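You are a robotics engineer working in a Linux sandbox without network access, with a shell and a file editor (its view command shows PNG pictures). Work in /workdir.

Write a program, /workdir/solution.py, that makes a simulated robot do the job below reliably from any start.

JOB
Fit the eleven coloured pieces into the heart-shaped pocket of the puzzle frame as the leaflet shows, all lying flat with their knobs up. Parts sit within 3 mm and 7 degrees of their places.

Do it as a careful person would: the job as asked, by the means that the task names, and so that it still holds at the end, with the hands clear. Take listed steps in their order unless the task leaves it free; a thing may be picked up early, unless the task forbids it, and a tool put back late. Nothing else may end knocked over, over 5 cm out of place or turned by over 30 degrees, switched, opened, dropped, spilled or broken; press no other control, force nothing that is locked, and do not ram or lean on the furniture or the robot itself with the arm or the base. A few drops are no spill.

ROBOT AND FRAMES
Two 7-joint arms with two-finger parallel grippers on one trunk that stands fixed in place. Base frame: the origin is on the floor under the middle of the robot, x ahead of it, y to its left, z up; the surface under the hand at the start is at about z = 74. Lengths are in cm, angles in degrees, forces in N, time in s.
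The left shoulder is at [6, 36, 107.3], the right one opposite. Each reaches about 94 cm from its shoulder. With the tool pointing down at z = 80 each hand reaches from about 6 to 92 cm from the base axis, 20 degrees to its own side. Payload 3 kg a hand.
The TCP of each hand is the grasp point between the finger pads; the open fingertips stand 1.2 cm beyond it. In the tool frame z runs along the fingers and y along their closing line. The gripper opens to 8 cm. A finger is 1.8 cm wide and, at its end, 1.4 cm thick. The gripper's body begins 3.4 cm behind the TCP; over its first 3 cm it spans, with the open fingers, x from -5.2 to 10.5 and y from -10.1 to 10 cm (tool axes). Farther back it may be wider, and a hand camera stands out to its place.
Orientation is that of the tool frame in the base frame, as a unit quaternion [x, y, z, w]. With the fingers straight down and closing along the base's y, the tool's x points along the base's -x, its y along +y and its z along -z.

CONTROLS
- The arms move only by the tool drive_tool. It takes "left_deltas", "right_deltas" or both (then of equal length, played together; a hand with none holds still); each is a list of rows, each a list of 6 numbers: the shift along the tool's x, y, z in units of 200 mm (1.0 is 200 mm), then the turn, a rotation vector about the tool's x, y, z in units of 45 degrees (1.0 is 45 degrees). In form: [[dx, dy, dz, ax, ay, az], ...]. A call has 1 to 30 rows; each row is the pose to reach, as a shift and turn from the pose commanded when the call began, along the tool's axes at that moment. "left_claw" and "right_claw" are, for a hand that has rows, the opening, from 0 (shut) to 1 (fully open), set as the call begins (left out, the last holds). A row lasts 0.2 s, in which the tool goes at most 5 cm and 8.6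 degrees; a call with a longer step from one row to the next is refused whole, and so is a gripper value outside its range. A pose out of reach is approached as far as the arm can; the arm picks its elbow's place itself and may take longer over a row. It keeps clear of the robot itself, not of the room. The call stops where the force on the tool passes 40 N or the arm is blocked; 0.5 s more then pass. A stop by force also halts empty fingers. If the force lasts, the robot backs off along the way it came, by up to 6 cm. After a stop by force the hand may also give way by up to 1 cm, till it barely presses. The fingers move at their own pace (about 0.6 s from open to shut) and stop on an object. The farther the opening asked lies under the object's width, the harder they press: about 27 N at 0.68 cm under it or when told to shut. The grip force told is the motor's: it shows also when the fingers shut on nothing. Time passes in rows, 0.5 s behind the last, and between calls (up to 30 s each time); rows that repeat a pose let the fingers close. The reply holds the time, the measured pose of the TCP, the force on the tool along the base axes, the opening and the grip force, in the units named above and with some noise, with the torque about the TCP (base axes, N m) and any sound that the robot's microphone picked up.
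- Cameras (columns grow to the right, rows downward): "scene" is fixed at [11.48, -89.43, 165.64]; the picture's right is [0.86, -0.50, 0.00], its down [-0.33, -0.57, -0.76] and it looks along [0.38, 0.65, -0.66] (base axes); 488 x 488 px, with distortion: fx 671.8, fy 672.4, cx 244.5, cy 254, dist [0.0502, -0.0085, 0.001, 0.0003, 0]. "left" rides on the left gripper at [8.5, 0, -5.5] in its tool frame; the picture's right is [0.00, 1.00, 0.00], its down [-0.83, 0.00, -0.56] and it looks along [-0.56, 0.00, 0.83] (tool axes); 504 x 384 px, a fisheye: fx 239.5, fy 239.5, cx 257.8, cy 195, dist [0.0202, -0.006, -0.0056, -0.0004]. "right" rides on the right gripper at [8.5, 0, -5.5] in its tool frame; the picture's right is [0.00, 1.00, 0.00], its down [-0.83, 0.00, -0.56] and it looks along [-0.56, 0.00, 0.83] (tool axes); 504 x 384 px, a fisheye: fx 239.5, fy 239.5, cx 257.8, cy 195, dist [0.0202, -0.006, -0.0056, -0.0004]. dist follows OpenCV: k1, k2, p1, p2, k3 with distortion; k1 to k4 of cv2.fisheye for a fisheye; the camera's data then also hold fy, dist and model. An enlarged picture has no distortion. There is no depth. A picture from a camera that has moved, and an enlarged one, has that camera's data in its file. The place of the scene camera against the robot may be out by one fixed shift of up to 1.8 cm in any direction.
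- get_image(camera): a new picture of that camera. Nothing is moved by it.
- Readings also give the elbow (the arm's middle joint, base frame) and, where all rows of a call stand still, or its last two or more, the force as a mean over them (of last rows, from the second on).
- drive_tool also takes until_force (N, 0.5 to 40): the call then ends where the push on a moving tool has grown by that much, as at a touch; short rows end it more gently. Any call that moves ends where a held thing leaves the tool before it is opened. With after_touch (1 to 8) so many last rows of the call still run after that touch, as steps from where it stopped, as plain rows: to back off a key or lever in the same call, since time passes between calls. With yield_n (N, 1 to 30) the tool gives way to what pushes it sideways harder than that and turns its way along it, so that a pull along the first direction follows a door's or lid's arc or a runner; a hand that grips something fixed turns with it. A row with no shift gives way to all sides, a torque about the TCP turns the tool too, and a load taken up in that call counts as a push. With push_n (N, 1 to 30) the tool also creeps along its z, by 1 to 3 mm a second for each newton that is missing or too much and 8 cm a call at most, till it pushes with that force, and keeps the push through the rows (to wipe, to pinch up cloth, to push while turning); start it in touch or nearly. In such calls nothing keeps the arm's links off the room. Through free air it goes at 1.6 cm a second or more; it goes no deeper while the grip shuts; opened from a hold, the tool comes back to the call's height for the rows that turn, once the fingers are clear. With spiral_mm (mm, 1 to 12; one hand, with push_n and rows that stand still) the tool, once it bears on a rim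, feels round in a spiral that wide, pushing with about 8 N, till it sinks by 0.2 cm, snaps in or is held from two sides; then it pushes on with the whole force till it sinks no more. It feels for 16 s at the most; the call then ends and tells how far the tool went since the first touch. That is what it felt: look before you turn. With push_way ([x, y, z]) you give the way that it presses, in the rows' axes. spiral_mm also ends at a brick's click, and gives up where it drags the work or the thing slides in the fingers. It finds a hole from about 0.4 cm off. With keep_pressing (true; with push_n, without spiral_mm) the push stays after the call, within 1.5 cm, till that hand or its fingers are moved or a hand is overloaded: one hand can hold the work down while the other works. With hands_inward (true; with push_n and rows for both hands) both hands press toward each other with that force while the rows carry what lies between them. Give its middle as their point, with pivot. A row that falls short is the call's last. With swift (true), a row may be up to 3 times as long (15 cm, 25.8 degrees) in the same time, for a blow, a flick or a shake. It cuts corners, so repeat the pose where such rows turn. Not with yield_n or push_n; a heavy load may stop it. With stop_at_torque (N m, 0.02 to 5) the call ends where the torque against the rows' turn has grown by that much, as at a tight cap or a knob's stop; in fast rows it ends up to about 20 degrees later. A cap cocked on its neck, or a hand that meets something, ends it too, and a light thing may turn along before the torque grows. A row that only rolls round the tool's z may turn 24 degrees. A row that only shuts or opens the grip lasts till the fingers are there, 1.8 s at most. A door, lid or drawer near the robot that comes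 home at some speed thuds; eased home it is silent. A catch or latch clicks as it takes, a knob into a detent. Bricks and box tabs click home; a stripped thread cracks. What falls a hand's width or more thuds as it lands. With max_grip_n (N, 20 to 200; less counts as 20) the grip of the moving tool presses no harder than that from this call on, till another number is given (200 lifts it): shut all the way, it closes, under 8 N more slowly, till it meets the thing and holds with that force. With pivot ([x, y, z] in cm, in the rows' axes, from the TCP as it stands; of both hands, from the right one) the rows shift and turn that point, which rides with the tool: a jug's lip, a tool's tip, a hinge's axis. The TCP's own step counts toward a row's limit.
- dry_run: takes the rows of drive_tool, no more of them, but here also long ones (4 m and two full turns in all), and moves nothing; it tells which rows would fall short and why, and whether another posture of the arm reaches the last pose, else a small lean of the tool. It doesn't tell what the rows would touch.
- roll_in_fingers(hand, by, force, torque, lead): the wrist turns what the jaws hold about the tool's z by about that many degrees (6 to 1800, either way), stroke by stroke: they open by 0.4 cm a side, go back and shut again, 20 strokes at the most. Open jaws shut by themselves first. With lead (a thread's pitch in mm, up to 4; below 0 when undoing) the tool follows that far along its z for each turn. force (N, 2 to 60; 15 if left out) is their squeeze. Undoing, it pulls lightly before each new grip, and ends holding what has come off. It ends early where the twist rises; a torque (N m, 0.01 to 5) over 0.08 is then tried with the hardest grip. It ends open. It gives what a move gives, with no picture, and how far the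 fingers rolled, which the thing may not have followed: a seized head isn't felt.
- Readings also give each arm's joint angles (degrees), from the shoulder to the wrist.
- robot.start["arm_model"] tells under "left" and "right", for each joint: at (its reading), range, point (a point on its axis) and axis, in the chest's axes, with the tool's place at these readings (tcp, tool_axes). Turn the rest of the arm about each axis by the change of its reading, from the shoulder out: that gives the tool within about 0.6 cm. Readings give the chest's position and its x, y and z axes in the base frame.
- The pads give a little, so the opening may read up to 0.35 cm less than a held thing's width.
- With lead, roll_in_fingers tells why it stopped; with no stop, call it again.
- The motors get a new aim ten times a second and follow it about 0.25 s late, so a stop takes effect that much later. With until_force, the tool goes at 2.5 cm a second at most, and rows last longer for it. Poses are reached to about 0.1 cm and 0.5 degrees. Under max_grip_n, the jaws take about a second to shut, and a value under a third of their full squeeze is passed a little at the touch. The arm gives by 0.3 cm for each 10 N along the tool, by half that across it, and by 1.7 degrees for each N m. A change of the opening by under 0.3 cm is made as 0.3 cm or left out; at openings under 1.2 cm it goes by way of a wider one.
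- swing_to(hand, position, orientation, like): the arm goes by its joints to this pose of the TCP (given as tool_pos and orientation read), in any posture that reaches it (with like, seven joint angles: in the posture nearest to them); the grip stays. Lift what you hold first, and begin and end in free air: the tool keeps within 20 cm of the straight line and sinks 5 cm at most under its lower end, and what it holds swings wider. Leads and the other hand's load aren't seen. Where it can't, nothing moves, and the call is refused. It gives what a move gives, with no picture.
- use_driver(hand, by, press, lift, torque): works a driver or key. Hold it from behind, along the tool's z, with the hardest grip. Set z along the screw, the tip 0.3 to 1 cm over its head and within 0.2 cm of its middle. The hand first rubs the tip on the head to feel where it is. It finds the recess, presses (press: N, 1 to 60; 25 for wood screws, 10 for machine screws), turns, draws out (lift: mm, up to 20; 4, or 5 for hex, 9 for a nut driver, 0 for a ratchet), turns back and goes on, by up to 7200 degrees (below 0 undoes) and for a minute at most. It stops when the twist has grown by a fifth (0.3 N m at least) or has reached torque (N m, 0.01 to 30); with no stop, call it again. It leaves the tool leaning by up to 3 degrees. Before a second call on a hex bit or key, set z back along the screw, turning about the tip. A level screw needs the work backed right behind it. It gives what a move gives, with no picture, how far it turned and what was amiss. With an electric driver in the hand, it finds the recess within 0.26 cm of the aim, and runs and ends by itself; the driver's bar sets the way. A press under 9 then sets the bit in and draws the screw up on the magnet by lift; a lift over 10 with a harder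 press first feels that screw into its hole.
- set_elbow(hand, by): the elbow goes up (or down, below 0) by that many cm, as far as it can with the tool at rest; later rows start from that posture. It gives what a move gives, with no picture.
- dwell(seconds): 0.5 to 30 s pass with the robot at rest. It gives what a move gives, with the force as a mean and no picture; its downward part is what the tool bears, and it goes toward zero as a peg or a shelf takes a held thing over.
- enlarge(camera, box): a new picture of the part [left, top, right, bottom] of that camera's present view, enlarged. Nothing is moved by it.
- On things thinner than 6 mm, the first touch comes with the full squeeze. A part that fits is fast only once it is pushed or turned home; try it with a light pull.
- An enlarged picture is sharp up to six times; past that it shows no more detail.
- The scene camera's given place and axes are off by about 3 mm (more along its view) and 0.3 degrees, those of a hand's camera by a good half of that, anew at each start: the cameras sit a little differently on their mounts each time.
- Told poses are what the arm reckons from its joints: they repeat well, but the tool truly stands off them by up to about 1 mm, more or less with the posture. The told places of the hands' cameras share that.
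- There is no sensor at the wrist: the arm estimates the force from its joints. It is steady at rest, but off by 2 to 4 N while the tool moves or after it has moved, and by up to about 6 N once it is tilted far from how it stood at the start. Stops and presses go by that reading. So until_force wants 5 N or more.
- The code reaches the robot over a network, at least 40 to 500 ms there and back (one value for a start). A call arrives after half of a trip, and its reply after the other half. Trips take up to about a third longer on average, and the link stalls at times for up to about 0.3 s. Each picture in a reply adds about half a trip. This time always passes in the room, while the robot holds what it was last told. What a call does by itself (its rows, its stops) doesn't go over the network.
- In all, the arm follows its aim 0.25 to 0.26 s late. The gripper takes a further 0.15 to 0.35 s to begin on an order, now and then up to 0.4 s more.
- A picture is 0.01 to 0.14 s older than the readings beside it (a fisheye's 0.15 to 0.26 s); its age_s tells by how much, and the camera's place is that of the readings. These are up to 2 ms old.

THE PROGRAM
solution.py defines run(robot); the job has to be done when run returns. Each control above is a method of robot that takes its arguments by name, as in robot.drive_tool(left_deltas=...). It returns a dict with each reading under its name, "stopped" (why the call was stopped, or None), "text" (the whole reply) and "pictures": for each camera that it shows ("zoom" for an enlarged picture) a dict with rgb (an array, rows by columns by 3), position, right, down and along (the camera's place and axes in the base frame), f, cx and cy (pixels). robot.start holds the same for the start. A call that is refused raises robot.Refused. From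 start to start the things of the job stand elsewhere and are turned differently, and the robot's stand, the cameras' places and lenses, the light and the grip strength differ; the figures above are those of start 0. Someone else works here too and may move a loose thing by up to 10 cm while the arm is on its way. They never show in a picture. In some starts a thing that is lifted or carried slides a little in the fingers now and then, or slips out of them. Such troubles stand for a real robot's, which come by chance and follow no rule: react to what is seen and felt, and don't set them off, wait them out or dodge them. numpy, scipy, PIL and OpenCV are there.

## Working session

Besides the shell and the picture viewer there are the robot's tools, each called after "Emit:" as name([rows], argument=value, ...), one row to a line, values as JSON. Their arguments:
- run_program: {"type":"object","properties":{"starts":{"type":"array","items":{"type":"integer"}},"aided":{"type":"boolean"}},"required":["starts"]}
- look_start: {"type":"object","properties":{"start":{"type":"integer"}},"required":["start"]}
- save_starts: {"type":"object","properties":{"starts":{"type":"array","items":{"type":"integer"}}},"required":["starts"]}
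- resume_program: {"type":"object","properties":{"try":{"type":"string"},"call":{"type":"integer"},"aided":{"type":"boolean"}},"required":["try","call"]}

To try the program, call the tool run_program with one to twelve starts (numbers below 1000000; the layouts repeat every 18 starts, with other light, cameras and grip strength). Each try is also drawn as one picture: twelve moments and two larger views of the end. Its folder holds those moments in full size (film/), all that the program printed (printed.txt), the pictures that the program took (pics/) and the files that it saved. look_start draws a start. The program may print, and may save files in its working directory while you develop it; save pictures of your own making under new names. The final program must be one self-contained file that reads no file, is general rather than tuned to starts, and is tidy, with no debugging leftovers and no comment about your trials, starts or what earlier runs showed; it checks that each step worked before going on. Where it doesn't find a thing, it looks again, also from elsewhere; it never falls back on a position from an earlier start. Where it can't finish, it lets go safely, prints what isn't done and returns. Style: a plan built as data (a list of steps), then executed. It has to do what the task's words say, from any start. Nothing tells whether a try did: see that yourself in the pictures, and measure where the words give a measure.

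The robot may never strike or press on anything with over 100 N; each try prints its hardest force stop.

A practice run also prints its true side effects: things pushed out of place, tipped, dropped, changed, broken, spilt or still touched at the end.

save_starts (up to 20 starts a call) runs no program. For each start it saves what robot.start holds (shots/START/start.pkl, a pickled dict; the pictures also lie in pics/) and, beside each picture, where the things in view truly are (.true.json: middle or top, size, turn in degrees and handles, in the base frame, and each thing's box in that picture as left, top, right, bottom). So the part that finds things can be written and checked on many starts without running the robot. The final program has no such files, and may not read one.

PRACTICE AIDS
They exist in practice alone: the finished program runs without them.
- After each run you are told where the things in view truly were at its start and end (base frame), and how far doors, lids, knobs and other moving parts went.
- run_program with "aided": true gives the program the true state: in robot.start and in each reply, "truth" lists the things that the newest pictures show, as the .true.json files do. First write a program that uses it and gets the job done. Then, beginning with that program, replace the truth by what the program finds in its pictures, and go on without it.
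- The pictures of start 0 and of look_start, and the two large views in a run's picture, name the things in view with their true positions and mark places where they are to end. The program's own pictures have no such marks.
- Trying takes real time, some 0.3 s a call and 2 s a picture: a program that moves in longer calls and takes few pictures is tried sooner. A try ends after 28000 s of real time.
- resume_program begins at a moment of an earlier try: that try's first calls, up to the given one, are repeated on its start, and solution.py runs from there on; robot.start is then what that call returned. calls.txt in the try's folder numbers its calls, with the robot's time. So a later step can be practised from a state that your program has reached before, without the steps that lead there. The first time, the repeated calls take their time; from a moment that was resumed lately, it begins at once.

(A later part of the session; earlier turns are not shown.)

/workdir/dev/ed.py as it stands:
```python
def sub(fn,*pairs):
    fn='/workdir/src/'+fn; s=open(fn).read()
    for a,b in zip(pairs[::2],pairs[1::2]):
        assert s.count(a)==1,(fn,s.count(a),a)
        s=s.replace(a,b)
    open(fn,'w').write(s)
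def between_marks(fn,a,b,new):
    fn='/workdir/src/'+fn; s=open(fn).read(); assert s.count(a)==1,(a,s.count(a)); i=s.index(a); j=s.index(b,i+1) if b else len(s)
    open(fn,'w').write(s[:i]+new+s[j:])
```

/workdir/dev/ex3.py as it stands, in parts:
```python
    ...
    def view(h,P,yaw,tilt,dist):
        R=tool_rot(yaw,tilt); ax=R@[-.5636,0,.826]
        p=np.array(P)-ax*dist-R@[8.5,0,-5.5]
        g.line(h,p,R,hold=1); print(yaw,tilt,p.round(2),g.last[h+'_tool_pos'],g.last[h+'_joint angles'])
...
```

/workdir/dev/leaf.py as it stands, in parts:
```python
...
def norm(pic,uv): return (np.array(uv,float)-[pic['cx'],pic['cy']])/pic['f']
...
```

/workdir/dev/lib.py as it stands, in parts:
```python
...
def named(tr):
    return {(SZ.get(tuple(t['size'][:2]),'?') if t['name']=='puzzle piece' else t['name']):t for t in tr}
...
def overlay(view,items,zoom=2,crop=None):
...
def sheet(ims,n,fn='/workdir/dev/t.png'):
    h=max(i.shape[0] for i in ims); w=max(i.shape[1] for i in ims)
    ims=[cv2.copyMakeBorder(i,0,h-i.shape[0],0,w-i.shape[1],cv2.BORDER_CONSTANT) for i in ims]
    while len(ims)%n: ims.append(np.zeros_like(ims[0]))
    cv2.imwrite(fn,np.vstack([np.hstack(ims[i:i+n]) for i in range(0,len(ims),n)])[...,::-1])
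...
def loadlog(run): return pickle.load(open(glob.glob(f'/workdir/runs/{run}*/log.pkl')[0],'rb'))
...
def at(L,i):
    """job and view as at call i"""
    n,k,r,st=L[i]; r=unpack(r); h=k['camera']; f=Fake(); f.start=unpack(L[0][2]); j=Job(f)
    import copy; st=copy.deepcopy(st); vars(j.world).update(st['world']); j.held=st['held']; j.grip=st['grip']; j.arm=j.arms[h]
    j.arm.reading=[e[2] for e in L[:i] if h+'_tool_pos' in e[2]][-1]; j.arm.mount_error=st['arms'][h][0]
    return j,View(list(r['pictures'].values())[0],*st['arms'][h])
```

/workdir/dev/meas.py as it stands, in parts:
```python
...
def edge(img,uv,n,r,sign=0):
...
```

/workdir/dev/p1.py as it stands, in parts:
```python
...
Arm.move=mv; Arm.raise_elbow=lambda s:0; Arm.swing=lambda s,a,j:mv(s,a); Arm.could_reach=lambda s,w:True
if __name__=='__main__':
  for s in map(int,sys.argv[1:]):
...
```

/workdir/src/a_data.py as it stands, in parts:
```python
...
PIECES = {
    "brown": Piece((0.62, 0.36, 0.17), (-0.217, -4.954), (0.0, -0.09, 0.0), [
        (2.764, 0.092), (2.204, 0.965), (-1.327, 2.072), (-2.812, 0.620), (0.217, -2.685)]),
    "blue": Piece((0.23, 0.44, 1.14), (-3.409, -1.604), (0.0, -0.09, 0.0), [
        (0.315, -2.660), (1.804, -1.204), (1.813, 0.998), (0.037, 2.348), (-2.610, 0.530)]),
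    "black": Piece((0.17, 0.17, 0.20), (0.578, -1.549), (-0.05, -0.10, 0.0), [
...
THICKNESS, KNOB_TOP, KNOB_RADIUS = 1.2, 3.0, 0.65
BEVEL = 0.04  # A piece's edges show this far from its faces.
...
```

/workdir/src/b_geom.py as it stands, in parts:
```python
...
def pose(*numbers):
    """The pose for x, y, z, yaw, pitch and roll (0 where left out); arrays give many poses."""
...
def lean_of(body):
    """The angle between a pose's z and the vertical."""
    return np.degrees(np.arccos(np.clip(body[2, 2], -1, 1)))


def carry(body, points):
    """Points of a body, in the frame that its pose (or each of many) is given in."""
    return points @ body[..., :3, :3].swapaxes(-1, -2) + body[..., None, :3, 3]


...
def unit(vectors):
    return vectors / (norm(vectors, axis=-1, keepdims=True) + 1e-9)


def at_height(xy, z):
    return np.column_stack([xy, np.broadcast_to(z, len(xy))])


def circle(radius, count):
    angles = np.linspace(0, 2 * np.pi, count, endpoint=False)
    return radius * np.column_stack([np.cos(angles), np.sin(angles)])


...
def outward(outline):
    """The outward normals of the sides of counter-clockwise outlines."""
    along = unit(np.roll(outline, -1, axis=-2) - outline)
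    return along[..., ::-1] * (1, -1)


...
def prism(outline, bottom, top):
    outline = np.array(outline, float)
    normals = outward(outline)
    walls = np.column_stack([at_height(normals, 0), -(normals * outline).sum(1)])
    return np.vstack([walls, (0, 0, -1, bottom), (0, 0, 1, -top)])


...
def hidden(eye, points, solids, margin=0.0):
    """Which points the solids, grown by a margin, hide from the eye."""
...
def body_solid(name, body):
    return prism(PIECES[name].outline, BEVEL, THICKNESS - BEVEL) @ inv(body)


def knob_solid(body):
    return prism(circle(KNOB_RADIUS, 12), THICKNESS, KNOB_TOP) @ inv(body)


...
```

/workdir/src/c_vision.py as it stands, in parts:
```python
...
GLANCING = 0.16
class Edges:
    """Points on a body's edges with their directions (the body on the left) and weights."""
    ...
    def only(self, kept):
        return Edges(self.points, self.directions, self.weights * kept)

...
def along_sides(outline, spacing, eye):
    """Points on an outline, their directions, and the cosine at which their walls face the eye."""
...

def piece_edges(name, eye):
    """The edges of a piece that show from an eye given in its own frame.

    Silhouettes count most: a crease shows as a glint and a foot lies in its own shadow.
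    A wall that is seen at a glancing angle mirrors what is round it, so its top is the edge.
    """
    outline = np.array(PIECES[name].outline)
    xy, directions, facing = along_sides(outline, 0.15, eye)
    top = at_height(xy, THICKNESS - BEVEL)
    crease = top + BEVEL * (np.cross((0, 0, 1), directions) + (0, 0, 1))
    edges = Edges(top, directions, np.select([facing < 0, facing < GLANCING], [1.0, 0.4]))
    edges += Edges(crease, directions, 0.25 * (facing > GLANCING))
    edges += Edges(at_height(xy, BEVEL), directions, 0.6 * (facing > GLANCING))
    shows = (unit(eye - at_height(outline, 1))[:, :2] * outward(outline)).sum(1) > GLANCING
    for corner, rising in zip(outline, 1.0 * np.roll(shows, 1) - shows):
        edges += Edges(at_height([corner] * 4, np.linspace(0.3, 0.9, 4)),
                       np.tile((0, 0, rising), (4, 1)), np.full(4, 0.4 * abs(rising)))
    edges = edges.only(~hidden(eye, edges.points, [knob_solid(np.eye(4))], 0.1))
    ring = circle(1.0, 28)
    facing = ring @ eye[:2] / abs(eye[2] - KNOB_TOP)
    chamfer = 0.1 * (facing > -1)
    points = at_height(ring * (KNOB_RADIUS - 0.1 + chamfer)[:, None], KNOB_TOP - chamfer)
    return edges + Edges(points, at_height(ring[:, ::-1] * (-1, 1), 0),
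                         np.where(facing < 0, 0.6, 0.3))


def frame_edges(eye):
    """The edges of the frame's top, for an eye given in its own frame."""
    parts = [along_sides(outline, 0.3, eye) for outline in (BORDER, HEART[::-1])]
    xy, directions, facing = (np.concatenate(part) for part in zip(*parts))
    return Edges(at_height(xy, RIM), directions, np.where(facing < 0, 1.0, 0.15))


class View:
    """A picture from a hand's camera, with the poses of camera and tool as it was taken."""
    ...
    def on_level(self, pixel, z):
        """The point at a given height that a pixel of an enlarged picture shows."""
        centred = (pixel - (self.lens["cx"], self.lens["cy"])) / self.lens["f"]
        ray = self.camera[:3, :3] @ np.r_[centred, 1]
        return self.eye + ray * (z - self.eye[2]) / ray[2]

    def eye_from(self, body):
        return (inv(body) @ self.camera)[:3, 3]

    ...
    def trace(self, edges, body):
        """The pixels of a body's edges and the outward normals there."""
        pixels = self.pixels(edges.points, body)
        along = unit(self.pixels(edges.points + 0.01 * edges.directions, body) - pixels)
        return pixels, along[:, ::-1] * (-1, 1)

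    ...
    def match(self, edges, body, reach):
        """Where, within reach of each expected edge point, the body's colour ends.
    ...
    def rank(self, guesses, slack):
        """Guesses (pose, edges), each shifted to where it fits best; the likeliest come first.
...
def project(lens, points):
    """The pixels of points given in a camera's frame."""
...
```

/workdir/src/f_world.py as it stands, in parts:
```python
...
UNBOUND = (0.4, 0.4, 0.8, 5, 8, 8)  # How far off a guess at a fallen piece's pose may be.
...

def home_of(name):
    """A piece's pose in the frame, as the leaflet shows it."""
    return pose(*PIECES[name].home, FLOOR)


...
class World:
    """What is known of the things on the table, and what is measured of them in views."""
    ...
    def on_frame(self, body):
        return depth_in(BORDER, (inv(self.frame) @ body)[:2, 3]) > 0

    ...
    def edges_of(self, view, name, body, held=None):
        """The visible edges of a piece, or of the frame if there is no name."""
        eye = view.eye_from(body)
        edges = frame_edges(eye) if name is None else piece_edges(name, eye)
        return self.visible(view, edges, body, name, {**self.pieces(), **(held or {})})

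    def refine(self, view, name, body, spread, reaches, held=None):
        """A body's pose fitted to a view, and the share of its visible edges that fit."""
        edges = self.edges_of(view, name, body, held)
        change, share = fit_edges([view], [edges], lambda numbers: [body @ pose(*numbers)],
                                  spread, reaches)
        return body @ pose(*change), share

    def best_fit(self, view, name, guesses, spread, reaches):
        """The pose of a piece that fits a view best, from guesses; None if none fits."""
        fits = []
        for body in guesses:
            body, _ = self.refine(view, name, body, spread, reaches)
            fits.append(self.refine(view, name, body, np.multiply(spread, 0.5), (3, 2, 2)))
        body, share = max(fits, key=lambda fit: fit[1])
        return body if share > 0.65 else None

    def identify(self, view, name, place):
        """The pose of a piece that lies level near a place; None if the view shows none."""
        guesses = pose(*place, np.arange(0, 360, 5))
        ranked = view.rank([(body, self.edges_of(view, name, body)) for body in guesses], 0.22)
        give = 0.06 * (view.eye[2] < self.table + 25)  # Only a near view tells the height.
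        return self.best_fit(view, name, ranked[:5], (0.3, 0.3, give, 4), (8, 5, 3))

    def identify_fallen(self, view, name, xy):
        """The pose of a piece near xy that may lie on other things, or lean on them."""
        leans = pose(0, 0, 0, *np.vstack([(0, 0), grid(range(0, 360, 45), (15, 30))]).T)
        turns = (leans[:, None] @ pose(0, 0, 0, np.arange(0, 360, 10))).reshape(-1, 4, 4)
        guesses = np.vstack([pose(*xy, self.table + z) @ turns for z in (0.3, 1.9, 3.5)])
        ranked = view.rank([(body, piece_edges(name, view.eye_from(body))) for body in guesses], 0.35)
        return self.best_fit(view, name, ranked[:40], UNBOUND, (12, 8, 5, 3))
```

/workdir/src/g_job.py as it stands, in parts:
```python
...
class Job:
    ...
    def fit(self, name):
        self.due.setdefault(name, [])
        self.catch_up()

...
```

View /workdir/dev/t.png

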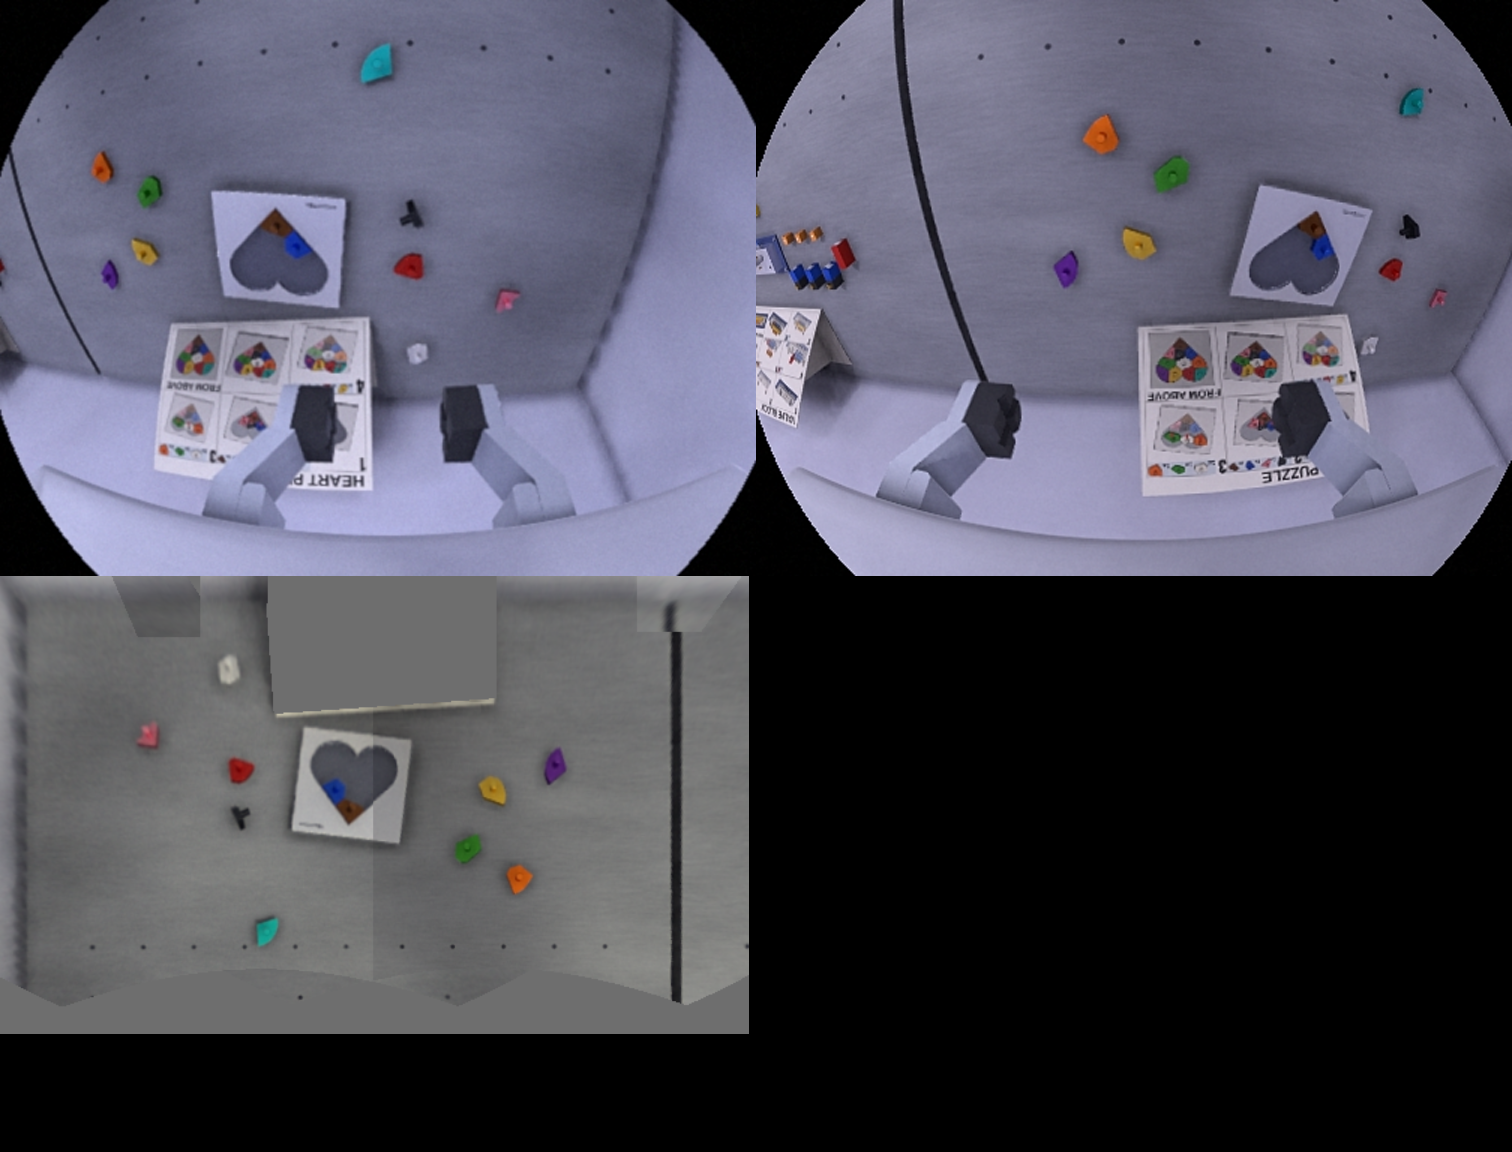

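```bash
cd /workdir; cp -r src dev/src_014; cd dev; cat > ed1.py <<'E'
from ed import *
between_marks('c_vision.py','def piece_edges(name, eye):','def frame_edges(eye):','''def slab_edges(name, eye):
    """The edges of a piece without its knob, for an eye above it, given in its own frame.

    Silhouettes count most: a crease shows as a glint and a foot lies in its own shadow.
    A wall that is seen at a glancing angle mirrors what is round it, so its top is the edge.
    """
    outline = np.array(PIECES[name].outline)
    xy, directions, facing = along_sides(outline, 0.15, eye)
    top = at_height(xy, THICKNESS - BEVEL)
    crease = top + BEVEL * (np.cross((0, 0, 1), directions) + (0, 0, 1))
    edges = Edges(top, directions, np.select([facing < 0, facing < GLANCING], [1.0, 0.4]))
    edges += Edges(crease, directions, 0.25 * (facing > GLANCING))
    edges += Edges(at_height(xy, BEVEL), directions, 0.6 * (facing > GLANCING))
    shows = (unit(eye - at_height(outline, 1))[:, :2] * outward(outline)).sum(1) > GLANCING
    for corner, rising in zip(outline, 1.0 * np.roll(shows, 1) - shows):
        if rising:
            edges += Edges(at_height([corner] * 4, np.linspace(0.3, 0.9, 4)),
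                           np.tile((0, 0, rising), (4, 1)), np.full(4, 0.4))
    return edges


def knob_edges(eye):
    """The edges of a knob: the rim of its end and, seen from a side, its flanks."""
    ring = circle(1.0, 28)
    facing = ring @ eye[:2] / abs(eye[2] - KNOB_TOP)
    chamfer = 0.1 * (facing > -1)
    points = at_height(ring * (KNOB_RADIUS - 0.1 + chamfer)[:, None], KNOB_TOP - chamfer)
    onward = at_height(ring[:, ::-1] * (-1, 1), 0)
    if eye[2] > KNOB_TOP:
        edges = Edges(points, onward, np.where(facing < 0, 0.6, 0.3))
    else:
        edges = Edges(points, -onward, 0.6 * (facing > 0))
    for side in (-1, 1) if unit(eye)[2] < 0.5 else ():
        flank = side * KNOB_RADIUS * unit(eye[1::-1] * (-1, 1))
        edges += Edges(at_height([flank] * 9, np.linspace(1.6, 2.8, 9)),
                       np.tile((0, 0, side), (9, 1)), np.full(9, 0.6))
    return edges


def piece_edges(name, eye):
    """The edges of a piece that show from an eye given in its own frame."""
    knob = knob_edges(eye)
    if eye[2] > THICKNESS / 2:
        slab = slab_edges(name, eye)
        return slab.only(~hidden(eye, slab.points, [KNOB], 0.1)) + knob
    slab = slab_edges(name, eye * (1, 1, -1) + (0, 0, THICKNESS))
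    slab = Edges(slab.points * (1, 1, -1) + (0, 0, THICKNESS), slab.directions * (-1, -1, 1),
                 slab.weights)
    return slab + knob.only(~hidden(eye, knob.points, [body_solid(name, np.eye(4))], 0.1))


''')
sub('b_geom.py','''def knob_solid(body):
    return prism(circle(KNOB_RADIUS, 12), THICKNESS, KNOB_TOP) @ inv(body)
''','''KNOB = prism(circle(KNOB_RADIUS, 12), THICKNESS, KNOB_TOP)


def knob_solid(body):
    return KNOB @ inv(body)


def corners_of(name):
    """The corners of a piece without its knob, in its own frame."""
    return np.vstack([at_height(np.array(PIECES[name].outline), z) for z in (0, THICKNESS)])
''')
E
python3 ed1.py; cat > f4.py <<'E'
exec(open('lib.py').read())
import re
cases=[]
for s in (1,6,16,23,24,25):
    L=loadlog(f'014_start{s}/'[:-1]+'/') if False else pickle.load(open(f'/workdir/runs/014_start{s}/log.pkl','rb'))
    for line in open(f'/workdir/runs/014_start{s}/trace.txt'):
        m=re.match(r'\s*[\d.]+ #(\d+) identify_fallen (\w+) \[\s*([-\d.]+)\s+([-\d.]+)\s*\]',line)
        if m:
            i=int(m[1]); j,v=at(L,i); tr=[e[2]['truth'] for e in L[:i+1] if 'truth' in e[2]][-1]
            t=named(tr).get(m[2]); cases.append((s,i,m[2],np.array([float(m[3]),float(m[4])]),vars(j.world),vars(v),t and (t['centre'],t['yaw'])))
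            print(len(cases)-1,s,i,m[2],cases[-1][3],cases[-1][-1])
pickle.dump(cases,open('fallen.pkl','wb'))
E
python3 f4.py | awk '{printf "%s | ", $0; if (NR%2==0) print ""}'
```

```text
0 1 64 brown [63.02 -0.35] ([62.5, -0.2, 76.6], -93.0) | 1 1 118 blue [59.82 -3.2 ] ([59.4, -3.4, 77.6], -107.0) | 
2 1 133 blue [59.82 -3.2 ] ([59.4, -3.4, 77.6], -107.0) | 3 1 147 blue [59.81 -3.26] ([59.4, -3.4, 77.6], -107.0) | 
4 1 163 blue [59.82 -3.27] ([59.4, -3.4, 77.6], -107.0) | 5 1 254 black [60.9   3.57] ([60.4, 4.4, 77.4], -64.0) | 
6 1 274 black [60.89  3.54] ([60.4, 4.4, 77.4], -64.0) | 7 1 327 pink [64.81 -6.24] ([63.9, -7.4, 76.3], -25.0) | 
8 1 342 pink [64.8  -6.23] ([63.9, -7.4, 76.3], -25.0) | 9 1 356 pink [64.82 -6.23] ([63.9, -7.4, 76.3], -25.0) | 
10 1 370 pink [64.79 -6.25] ([63.9, -7.4, 76.3], -25.0) | 11 1 384 pink [64.9  -6.25] ([63.9, -7.4, 76.3], -25.0) | 
12 1 399 pink [64.7  -6.11] ([63.9, -7.4, 76.3], -25.0) | 13 1 417 pink [64.93 -6.23] ([64.0, -7.4, 76.4], -27.0) | 
14 6 64 brown [71.97 -9.66] ([71.4, -9.7, 76.6], -96.0) | 15 6 118 blue [ 73.03 -14.36] ([72.0, -14.3, 77.4], -68.0) | 
16 6 171 black [ 74.4  -11.17] ([74.4, -11.2, 76.6], -92.0) | 17 6 243 pink [ 75.97 -14.48] ([75.2, -15.1, 77.0], -54.0) | 
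18 6 311 orange [78.86 -9.44] ([78.3, -9.2, 76.6], -98.0) | 19 6 361 white [ 83.55 -18.84] ([77.7, -9.6, 76.6], -93.0) | 
20 6 371 white [ 83.53 -18.76] ([77.7, -9.6, 76.6], -93.0) | 21 6 374 white [78.24 -9.38] ([77.7, -9.6, 76.6], -93.0) | 
22 6 425 green [ 78.17 -14.83] ([77.8, -15.1, 76.6], -93.0) | 23 6 477 purple [ 79.65 -22.08] ([79.7, -22.5, 76.2], -127.0) | 
24 6 573 teal [71.92 -2.78] ([71.5, -3.1, 77.4], -124.0) | 25 16 65 brown [61.97  1.45] ([61.5, 1.7, 76.6], -87.0) | 
26 16 133 blue [ 54.27 -18.37] ([54.0, -17.8, 77.4], -98.0) | 27 16 185 black [ 64.56 -12.96] ([64.3, -13.6, 76.9], 57.0) | 
28 16 201 black [ 64.57 -12.95] ([64.3, -13.6, 76.9], 57.0) | 29 16 215 black [ 64.47 -12.98] ([64.3, -13.6, 76.9], 57.0) | 
30 16 231 black [ 64.48 -12.97] ([64.3, -13.6, 76.9], 57.0) | 31 16 247 black [ 64.49 -12.98] ([64.3, -13.6, 76.9], 57.0) | 
32 16 264 black [ 64.56 -12.96] ([64.3, -13.6, 76.9], 57.0) | 33 16 280 black [ 64.48 -12.97] ([64.3, -13.6, 76.9], 57.0) | 
34 23 62 brown [61.71 -4.15] ([61.1, -4.5, 77.4], -95.0) | 35 23 78 brown [61.79 -4.11] ([61.1, -4.5, 77.4], -95.0) | 
36 23 130 blue [ 66.   -18.09] ([65.2, -17.8, 77.4], -65.0) | 37 23 314 orange [71.87 -2.61] ([71.0, -2.7, 76.6], -90.0) | 
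38 23 574 yellow [ 74.67 -11.18] ([75.9, -9.8, 77.3], -57.0) | 39 23 588 yellow [ 72.07 -15.54] ([75.9, -9.8, 77.3], -57.0) | 
40 23 602 yellow [ 71.12 -13.49] ([75.9, -9.8, 77.3], -57.0) | 41 23 616 yellow [ 73.37 -15.3 ] ([75.9, -9.8, 77.3], -57.0) | 
42 23 631 yellow [ 72.87 -15.  ] ([75.9, -9.8, 77.3], -57.0) | 43 23 645 yellow [ 72.69 -15.42] ([75.9, -9.8, 77.3], -57.0) | 
44 23 660 yellow [ 71.16 -12.33] ([75.9, -9.8, 77.3], -57.0) | 45 24 64 brown [72.32 -7.4 ] ([71.5, -7.9, 77.2], -86.0) | 
46 24 133 blue [ 76.36 -13.89] ([75.8, -14.8, 76.8], 124.0) | 47 24 149 blue [ 76.35 -13.9 ] ([75.8, -14.8, 76.8], 124.0) | 
48 24 163 blue [ 76.3  -13.86] ([75.8, -14.8, 76.8], 124.0) | 49 24 166 blue [70.14 -9.24] ([75.8, -14.8, 76.8], 124.0) | 
50 24 180 blue [ 76.35 -13.9 ] ([75.8, -14.8, 76.8], 124.0) | 51 24 194 blue [ 76.37 -13.81] ([75.8, -14.8, 76.8], 124.0) | 
52 24 209 blue [ 76.34 -13.89] ([75.8, -14.8, 76.8], 124.0) | 53 24 212 blue [70.57 -9.75] ([75.8, -14.8, 76.8], 124.0) | 
54 24 226 blue [ 76.34 -13.89] ([75.8, -14.8, 76.8], 124.0) | 55 24 229 blue [ 69.98 -10.42] ([75.8, -14.8, 76.8], 124.0) | 
56 25 65 brown [65.17 11.98] ([64.4, 12.2, 77.4], -96.0) | 57 25 79 brown [65.07 11.8 ] ([64.4, 12.2, 77.4], -96.0) | 
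58 25 129 blue [71.04  7.54] ([70.6, 8.3, 76.6], -101.0) | 59 25 184 black [69.8   3.87] ([66.0, 25.4, 75.8], 25.0) | 
60 25 207 black [70.98  8.2 ] ([66.0, 25.4, 75.8], 25.0) | 61 25 210 white [80.31  3.19] ([94.3, 27.9, 75.5], -11.0) | 
62 25 213 white [78.31 -5.03] ([94.3, 27.9, 75.5], -11.0) | 63 25 232 black [69.78  7.75] ([66.0, 25.4, 75.8], 25.0) | 
64 25 250 black [70.7   7.84] ([66.0, 25.4, 75.8], 25.0) | 65 25 268 black [66.03  4.45] ([66.0, 25.4, 75.8], 25.0) | 
66 25 285 black [66.78  4.63] ([66.0, 25.4, 75.8], 25.0) | 67 25 302 black [65.63  4.9 ] ([66.0, 25.4, 75.8], 25.0) | 
68 25 305 black [71.48  4.25] ([66.0, 25.4, 75.8], 25.0) | 
```

```bash
cd /workdir/dev; cat > ed2.py <<'E'
from ed import *
between_marks('c_vision.py','    def rank(self, guesses, slack):','def project(lens, points):','''    def rank(self, guesses, slack, colour=None):
        """Guesses (pose, edges), each shifted to where it fits best; the likeliest come first.

        The slack is the greatest shift, as a share of the picture's width. Given a colour,
        edges count more where they have it on their inner side.
        """
        small = cv2.resize(self.rgb, (168, 168), interpolation=cv2.INTER_AREA)
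        scale = self.rgb.shape[1] / 168
        dx, dy = gradients(np.log(small + 15))
        field = np.dstack([(dx * dx - dy * dy).sum(2), (2 * dx * dy).sum(2)])
        field /= (dx * dx + dy * dy).sum(2)[..., None] + 0.5
        field = cv2.GaussianBlur(field, (0, 0), 0.8)
        if colour is not None:
            change = np.log(small / np.median(small, axis=(0, 1)) + 0.15) - np.log(np.add(colour, 0.15))
            likeness = np.exp(-change.var(2) / 0.04 - change.mean(2) ** 2 / 0.5).astype(np.float32)
            field = np.dstack([field, *gradients(-KC * cv2.GaussianBlur(likeness, (0, 0), SC))])
        border = int(168 * slack)
        field = np.pad(field, [(border, border)] * 2 + [(0, 0)])
        ranked = []
        for body, edges in guesses:
            pixels, normals = self.trace(edges, body)
            (column, row), (nx, ny) = (pixels / scale).astype(int).clip(0, 167).T, normals.T
            marks = np.column_stack([nx * nx - ny * ny, 2 * nx * ny, nx, ny])[:, :field.shape[2]]
            template = np.zeros((168, 168, field.shape[2]), np.float32)
            np.add.at(template, (row, column), marks)
            _, score, _, corner = cv2.minMaxLoc(cv2.matchTemplate(field, template, cv2.TM_CCORR))
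            middle = carry(body, np.array([(0, 0, THICKNESS)]))
            pixel = self.pixels(middle)[0] + (np.array(corner) - border) * scale
            shift = self.on_level(pixel, middle[0, 2]) - middle[0]
            ranked.append((score / (len(pixels) + 20), pose(*shift) @ body))
        return [body for _, body in sorted(ranked, key=lambda item: -item[0])]


KC, SC = 1.0, 2.0
def gradients(image):
    return cv2.Sobel(image, -1, 1, 0), cv2.Sobel(image, -1, 0, 1)


''')
E
python3 ed2.py; cat > f5.py <<'E'
exec(open('lib.py').read())
cases=pickle.load(open('fallen.pkl','rb'))
def load(k):
    s,i,name,xy,wv,vv,t=cases[k]; w=World(); vars(w).update(wv); v=View.__new__(View); vars(v).update(vv); return w,v,name,xy
if __name__=='__main__':
  ims=[]
  for k in [1,5,7,8,19,21,23,25,27,31,38,39,46,47,59,61]:
    w,v,name,xy=load(k); small=cv2.resize(v.rgb,(168,168),interpolation=cv2.INTER_AREA)
    change = np.log(small / np.median(small, axis=(0, 1)) + 0.15) - np.log(np.add(PIECES[name].colour, 0.15))
    lk=np.exp(-change.var(2) / 0.04 - change.mean(2) ** 2 / 0.5)
    im=np.hstack([small,np.dstack([lk*255]*3)]).astype(np.uint8); cv2.putText(im,f'{k} {name}',(3,14),0,.5,(255,0,0),1); ims.append(im)
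  sheet(ims,4)
E
python3 f5.py
```

```text
(no output)
```

View /workdir/dev/t.png

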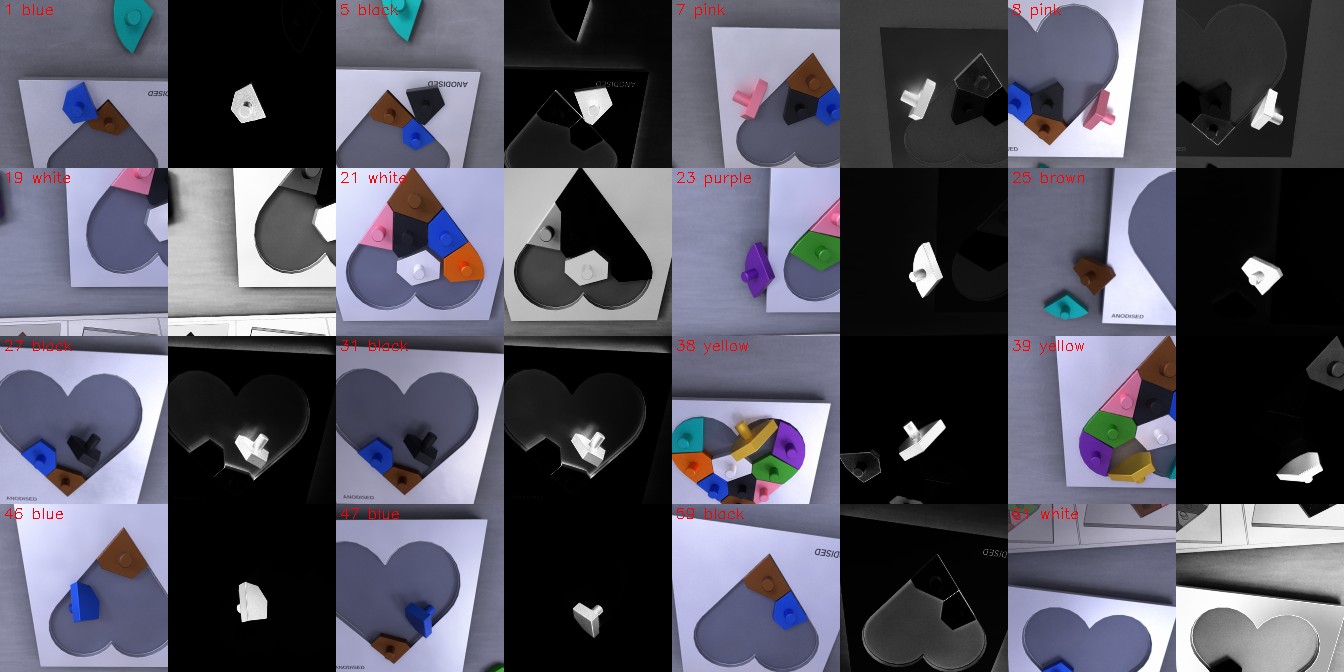

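```bash
cd /workdir/dev; cat > ed3.py <<'E'
from ed import *
between_marks('f_world.py','    def best_fit(self, view, name, guesses, spread, reaches):','    def identify(self, view, name, place):','''    def best_fit(self, view, name, guesses, spread, reaches):
        """The pose of a piece that fits a view best, from guesses; None if none fits."""
        fits = []
        for body in guesses:
            body, _ = self.refine(view, name, body, spread, reaches)
            body, share = self.refine(view, name, body, np.multiply(spread, 0.5), (3, 2, 2))
            in_sight = (self.edges_of(view, name, body).weights.sum()
                        / piece_edges(name, view.eye_from(body)).weights.sum())
            fits.append((body, share * min(1, in_sight / 0.8)))
        self.fits = fits
        body, share = max(fits, key=lambda fit: fit[1])
        return body if share > 0.65 else None

''')
between_marks('f_world.py','    def identify_fallen(self, view, name, xy):',None,'''    def identify_fallen(self, view, name, xy):
        """The pose of a piece near xy that may lie any way up; None if the view shows none."""
        ground = self.table + 1.5 * self.on_frame(pose(*xy, self.table))
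        points = np.vstack([corners_of(name), at_height(circle(KNOB_RADIUS, 6), KNOB_TOP)])
        guesses = pose(*xy, ground - carry(TUMBLES, points)[..., 2].min(1)) @ TUMBLES
        ranked = view.rank([(body, piece_edges(name, view.eye_from(body))) for body in guesses],
                           0.35, PIECES[name].colour)
        return self.best_fit(view, name, ranked[:40], UNBOUND, (12, 8, 5, 3))
''')
sub('f_world.py','''

def home_of(name):''','''# Turns that are spread evenly over all that a fallen piece can take.
TUMBLES = (pose(0, 0, 0, 137.5 * np.arange(140), np.degrees(np.arccos(np.linspace(1, -1, 140))))
           @ pose(0, 0, 0, np.arange(0, 360, 15))[:, None]).reshape(-1, 4, 4)


def home_of(name):''')
E
python3 ed3.py; cat > f6.py <<'E'
exec(open('f5.py').read().split("if __name__")[0])
cv2.setNumThreads(1)
out={}
for k in eval(sys.argv[1]):
    w,v,name,xy=load(k); t=time.time(); b=w.identify_fallen(v,name,xy); sh=np.array([f[1] for f in w.fits]); B=w.fits[sh.argmax()][0]
    same=[n for n,f in enumerate(w.fits) if np.abs(f[0]-B).max()<.25]; oth=max([f[1] for n,f in enumerate(w.fits) if n not in same],default=0)
    print(k,name,'share %.2f other %.2f'%(sh.max(),oth),'ranks',same[:5],len(same),B[:3,3].round(1),'lean %.0f'%lean_of(B),'%.0fs'%(time.time()-t),flush=True); out[k]=B
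pickle.dump(out,open(sys.argv[2],'wb'))
E
export OMP_NUM_THREADS=1 OPENBLAS_NUM_THREADS=1; python3 f6.py "[1,5,7,8,19,21,23,25]" a.pkl > o1.txt & python3 f6.py "[27,31,38,39,46,47,59,61]" b.pkl > o2.txt; wait; cat o1.txt o2.txt
cat > f7.py <<'E'
exec(open('f5.py').read().split("if __name__")[0])
ims=[]
for k,B in {**pickle.load(open('a.pkl','rb')),**pickle.load(open('b.pkl','rb'))}.items():
    if len(sys.argv)>1 and k not in eval(sys.argv[1]): continue
    w,v,name,xy=load(k); im=overlay(v,[(w.edges_of(v,name,B),B)],1.5); c=(v.pixels(np.array([(0,0,1.2)]),B)[0]*1.5).astype(int).clip(160,im.shape[0]-160)
    im=im[c[1]-160:c[1]+160,c[0]-160:c[0]+160].copy(); cv2.putText(im,f'{k} {name}',(3,14),0,.5,(255,0,0),1); ims.append(im)
sheet(ims,4)
E
python3 f7.py
```

```text
1 blue share 0.93 other 0.81 ranks [0, 6, 12] 3 [59.6 -3.6 75.8] lean 8 26s
5 black share 0.90 other 0.77 ranks [4, 6, 13, 17, 22] 8 [60.4  4.2 75.9] lean 4 24s
7 pink share 0.91 other 0.84 ranks [0, 2] 2 [64.5 -5.9 77.5] lean 99 25s
8 pink share 0.89 other 0.77 ranks [4, 30, 34] 3 [64.6 -6.1 77.1] lean 92 25s
19 white share 0.68 other 0.68 ranks [5] 1 [ 82.3 -20.5  78. ] lean 95 26s
21 white share 0.97 other 0.89 ranks [0, 2, 4, 8, 32] 5 [77.7 -9.6 75.2] lean 0 26s
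23 purple share 0.99 other 0.86 ranks [0, 8] 2 [ 79.8 -21.4  75.2] lean 44 26s
25 brown share 0.91 other 0.81 ranks [1, 6, 25, 27] 4 [61.8  1.  75.1] lean 28 26s
27 black share 0.98 other 0.71 ranks [5, 26] 2 [ 63.  -12.8  76.5] lean 89 26s
31 black share 0.99 other 0.69 ranks [3, 21] 2 [ 63.  -12.7  76.5] lean 89 24s
38 yellow share 0.98 other 0.77 ranks [24] 1 [ 74.7 -10.7  77.2] lean 89 25s
39 yellow share 0.72 other 0.67 ranks [25] 1 [ 73.6 -11.6  80. ] lean 91 26s
46 blue share 1.00 other 0.74 ranks [0, 3, 5, 8, 13] 7 [ 75.1 -13.4  77.3] lean 125 25s
47 blue share 0.99 other 0.71 ranks [7] 1 [ 75.  -13.4  77.2] lean 125 25s
59 black share 0.60 other 0.59 ranks [32] 1 [67.5  7.9 78.8] lean 91 25s
61 white share 0.79 other 0.77 ranks [0] 1 [83.2  6.8 78.2] lean 82 26s
```

View /workdir/dev/t.png

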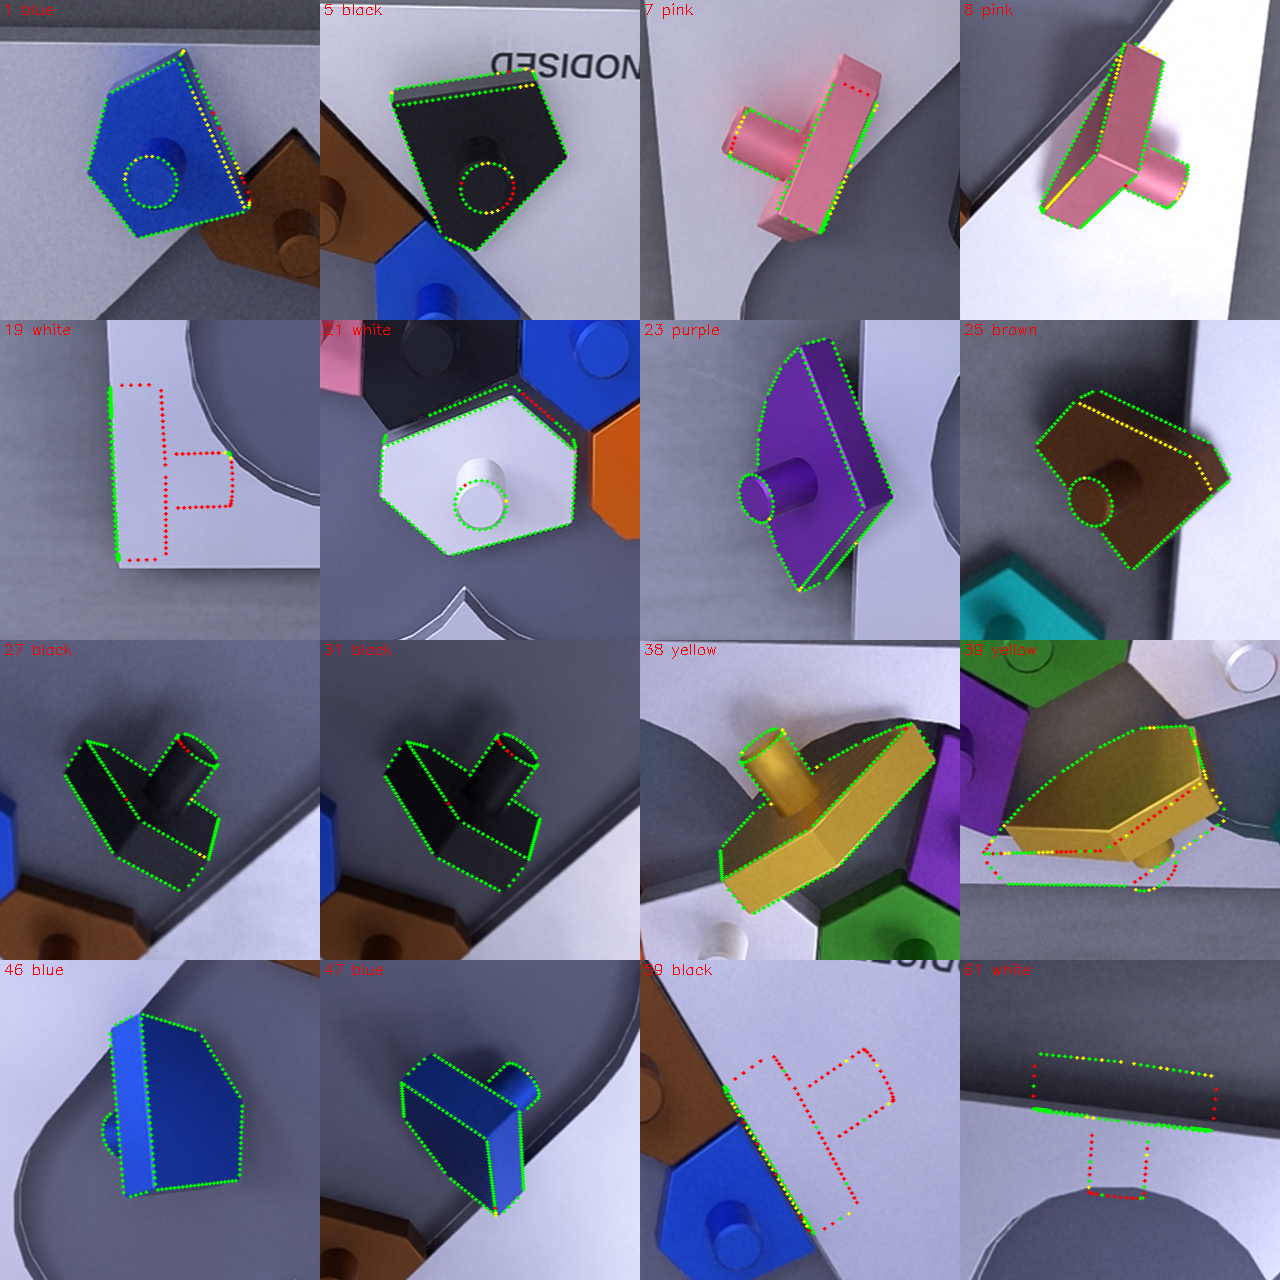

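```bash
cd /workdir/dev; cat > f8.py <<'E'
exec(open('f5.py').read().split("if __name__")[0])
cv2.setNumThreads(1)
F={**pickle.load(open('a.pkl','rb')),**pickle.load(open('b.pkl','rb'))}
T={}
for ks,k in [((1,2),1),((5,6),5),((7,8,9,10,12),8),((21,),21),((23,),23),((25,),25),((27,28,29),27),((38,39,40,41,43,44),38),((46,47,48,50,51),46)]:
    for q in ks: T[q]=F[k]
pickle.dump(T,open('true.pkl','wb'))
def scores(k):
    w,v,name,xy=load(k); N=126
    ground = w.table + 1.5 * w.on_frame(pose(*xy, w.table))
    cs=corners_of(name); kn=np.vstack([at_height(circle(KNOB_RADIUS, 10), z) for z in (THICKNESS,KNOB_TOP)])
    G = pose(*xy, ground - carry(TUMBLES, np.vstack([cs,kn]))[..., 2].min(1)) @ TUMBLES
    small = cv2.resize(v.rgb, (N, N), interpolation=cv2.INTER_AREA); scale=v.rgb.shape[1]/N
    change = np.log(small / np.median(small, axis=(0, 1)) + 0.15) - np.log(np.add(PIECES[name].colour, 0.15))
    lk = np.exp(-change.var(2) / 0.04 - change.mean(2) ** 2 / 0.5).astype(np.float32)
    dx, dy = gradients(np.log(small + 15))
    fe = np.dstack([(dx * dx - dy * dy).sum(2), (2 * dx * dy).sum(2)]); fe /= (dx * dx + dy * dy).sum(2)[..., None] + 0.5; fe = cv2.GaussianBlur(fe, (0, 0), 0.8)
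    reg=lk-.45
    res=[]
    for b in G:
        P=[v.pixels(p,b)/scale for p in (cs,kn)]; lo=np.floor(np.vstack(P).min(0))-1; sz=(np.vstack(P).max(0)-lo+3).astype(int)[::-1]
        m=np.zeros(sz,np.uint8)
        for p in P: cv2.fillConvexPoly(m,cv2.convexHull(((p-lo-.5+.5/scale)*16).astype(np.int32)),255,cv2.LINE_8,4)
        m=m.astype(np.float32)/255
        R=cv2.matchTemplate(reg,m,cv2.TM_CCORR)
        e=piece_edges(name,v.eye_from(b)); px,nm=v.trace(e,b); fs=norm(np.cross(e.directions,unit(v.eye_from(b))),axis=1)
        t=np.zeros((*sz,2),np.float32); c,r=(px/scale-lo).astype(int).T; nx,ny=nm.T
        np.add.at(t,(r,c),np.column_stack([nx*nx-ny*ny,2*nx*ny])*(fs*e.weights)[:,None]); W=(fs*e.weights).sum()
        E=cv2.matchTemplate(fe,t,cv2.TM_CCORR)
        row=[]
        for S in (R/300,E/(W+15),R/300+E/(W+15),R/300+3*E/(W+15),R/1000+3*E/(W+15)):
            _,s,_,c=cv2.minMaxLoc(S); mid=carry(b,np.array([(0,0,THICKNESS)])); sh=v.on_level(v.pixels(mid)[0]+(np.array(c)-lo)*scale,mid[0,2])-mid[0]
            d=inv(T[k])@pose(*sh)@b; row.append((s,np.degrees(norm(Rotation.from_matrix(d[:3,:3]).as_rotvec())),norm(d[:3,3])))
        res.append(row)
    return np.array(res)
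for k in sorted(T)[int(sys.argv[1])::2]:
    t=time.time(); r=scores(k); o=[]
    for a in range(r.shape[1]):
        q=r[np.argsort(-r[:,a,0]),a]; good=np.nonzero((q[:,1]<17)&(q[:,2]<1.6))[0]; o.append(good[:2].tolist())
    print(k,cases[k][2],o,'%.0fs'%(time.time()-t),flush=True)
E
export OMP_NUM_THREADS=1 OPENBLAS_NUM_THREADS=1; python3 f8.py 0 > o1.txt & python3 f8.py 1 > o2.txt; wait; cat o1.txt o2.txt | sort -n
```

```text
1 blue [[2, 10], [0, 7], [0, 3], [0, 5], [0, 6]] 8s
2 blue [[132, 156], [1, 3], [0, 1], [1, 2], [1, 2]] 8s
5 black [[2, 10], [8, 15], [1, 2], [4, 5], [7, 13]] 8s
6 black [[33, 84], [6, 7], [0, 3], [0, 6], [4, 6]] 8s
7 pink [[2, 4], [94, 530], [3, 13], [5, 23], [6, 50]] 8s
8 pink [[0, 1], [7, 20], [0, 3], [1, 3], [1, 3]] 8s
9 pink [[1, 5], [128, 495], [4, 17], [5, 23], [7, 48]] 8s
10 pink [[0, 1], [2, 11], [0, 3], [0, 3], [0, 3]] 8s
12 pink [[0, 1], [8, 20], [0, 2], [1, 3], [1, 3]] 8s
21 white [[], [0, 8], [0, 8], [0, 6], [0, 7]] 8s
23 purple [[0, 34], [0, 6], [0, 1], [0, 1], [0, 1]] 8s
25 brown [[10, 77], [2, 123], [0, 31], [0, 31], [0, 31]] 8s
27 black [[7, 29], [129, 248], [9, 12], [5, 15], [6, 19]] 8s
28 black [[465, 626], [47, 173], [4, 17], [4, 14], [4, 15]] 8s
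29 black [[7, 22], [166, 310], [12, 16], [11, 22], [12, 27]] 8s
38 yellow [[17, 42], [899, 996], [27, 51], [49, 56], [120, 152]] 8s
39 yellow [[3, 13], [23, 37], [7, 9], [0, 1], [0, 1]] 8s
40 yellow [[1, 2], [833, 994], [7, 16], [24, 42], [58, 82]] 8s
41 yellow [[2, 3], [18, 97], [4, 11], [0, 4], [0, 4]] 8s
43 yellow [[1, 9], [32, 65], [8, 9], [0, 3], [0, 3]] 8s
44 yellow [[0, 8], [839, 850], [8, 21], [25, 50], [66, 82]] 9s
46 blue [[1, 6], [0, 1], [0, 1], [0, 1], [0, 1]] 8s
47 blue [[109, 194], [15, 26], [0, 10], [0, 1], [1, 2]] 9s
48 blue [[1, 3], [0, 1], [0, 1], [0, 1], [0, 1]] 9s
50 blue [[2, 3], [0, 2], [0, 1], [0, 1], [0, 1]] 9s
51 blue [[151, 205], [20, 44], [2, 10], [0, 1], [1, 3]] 9s
```

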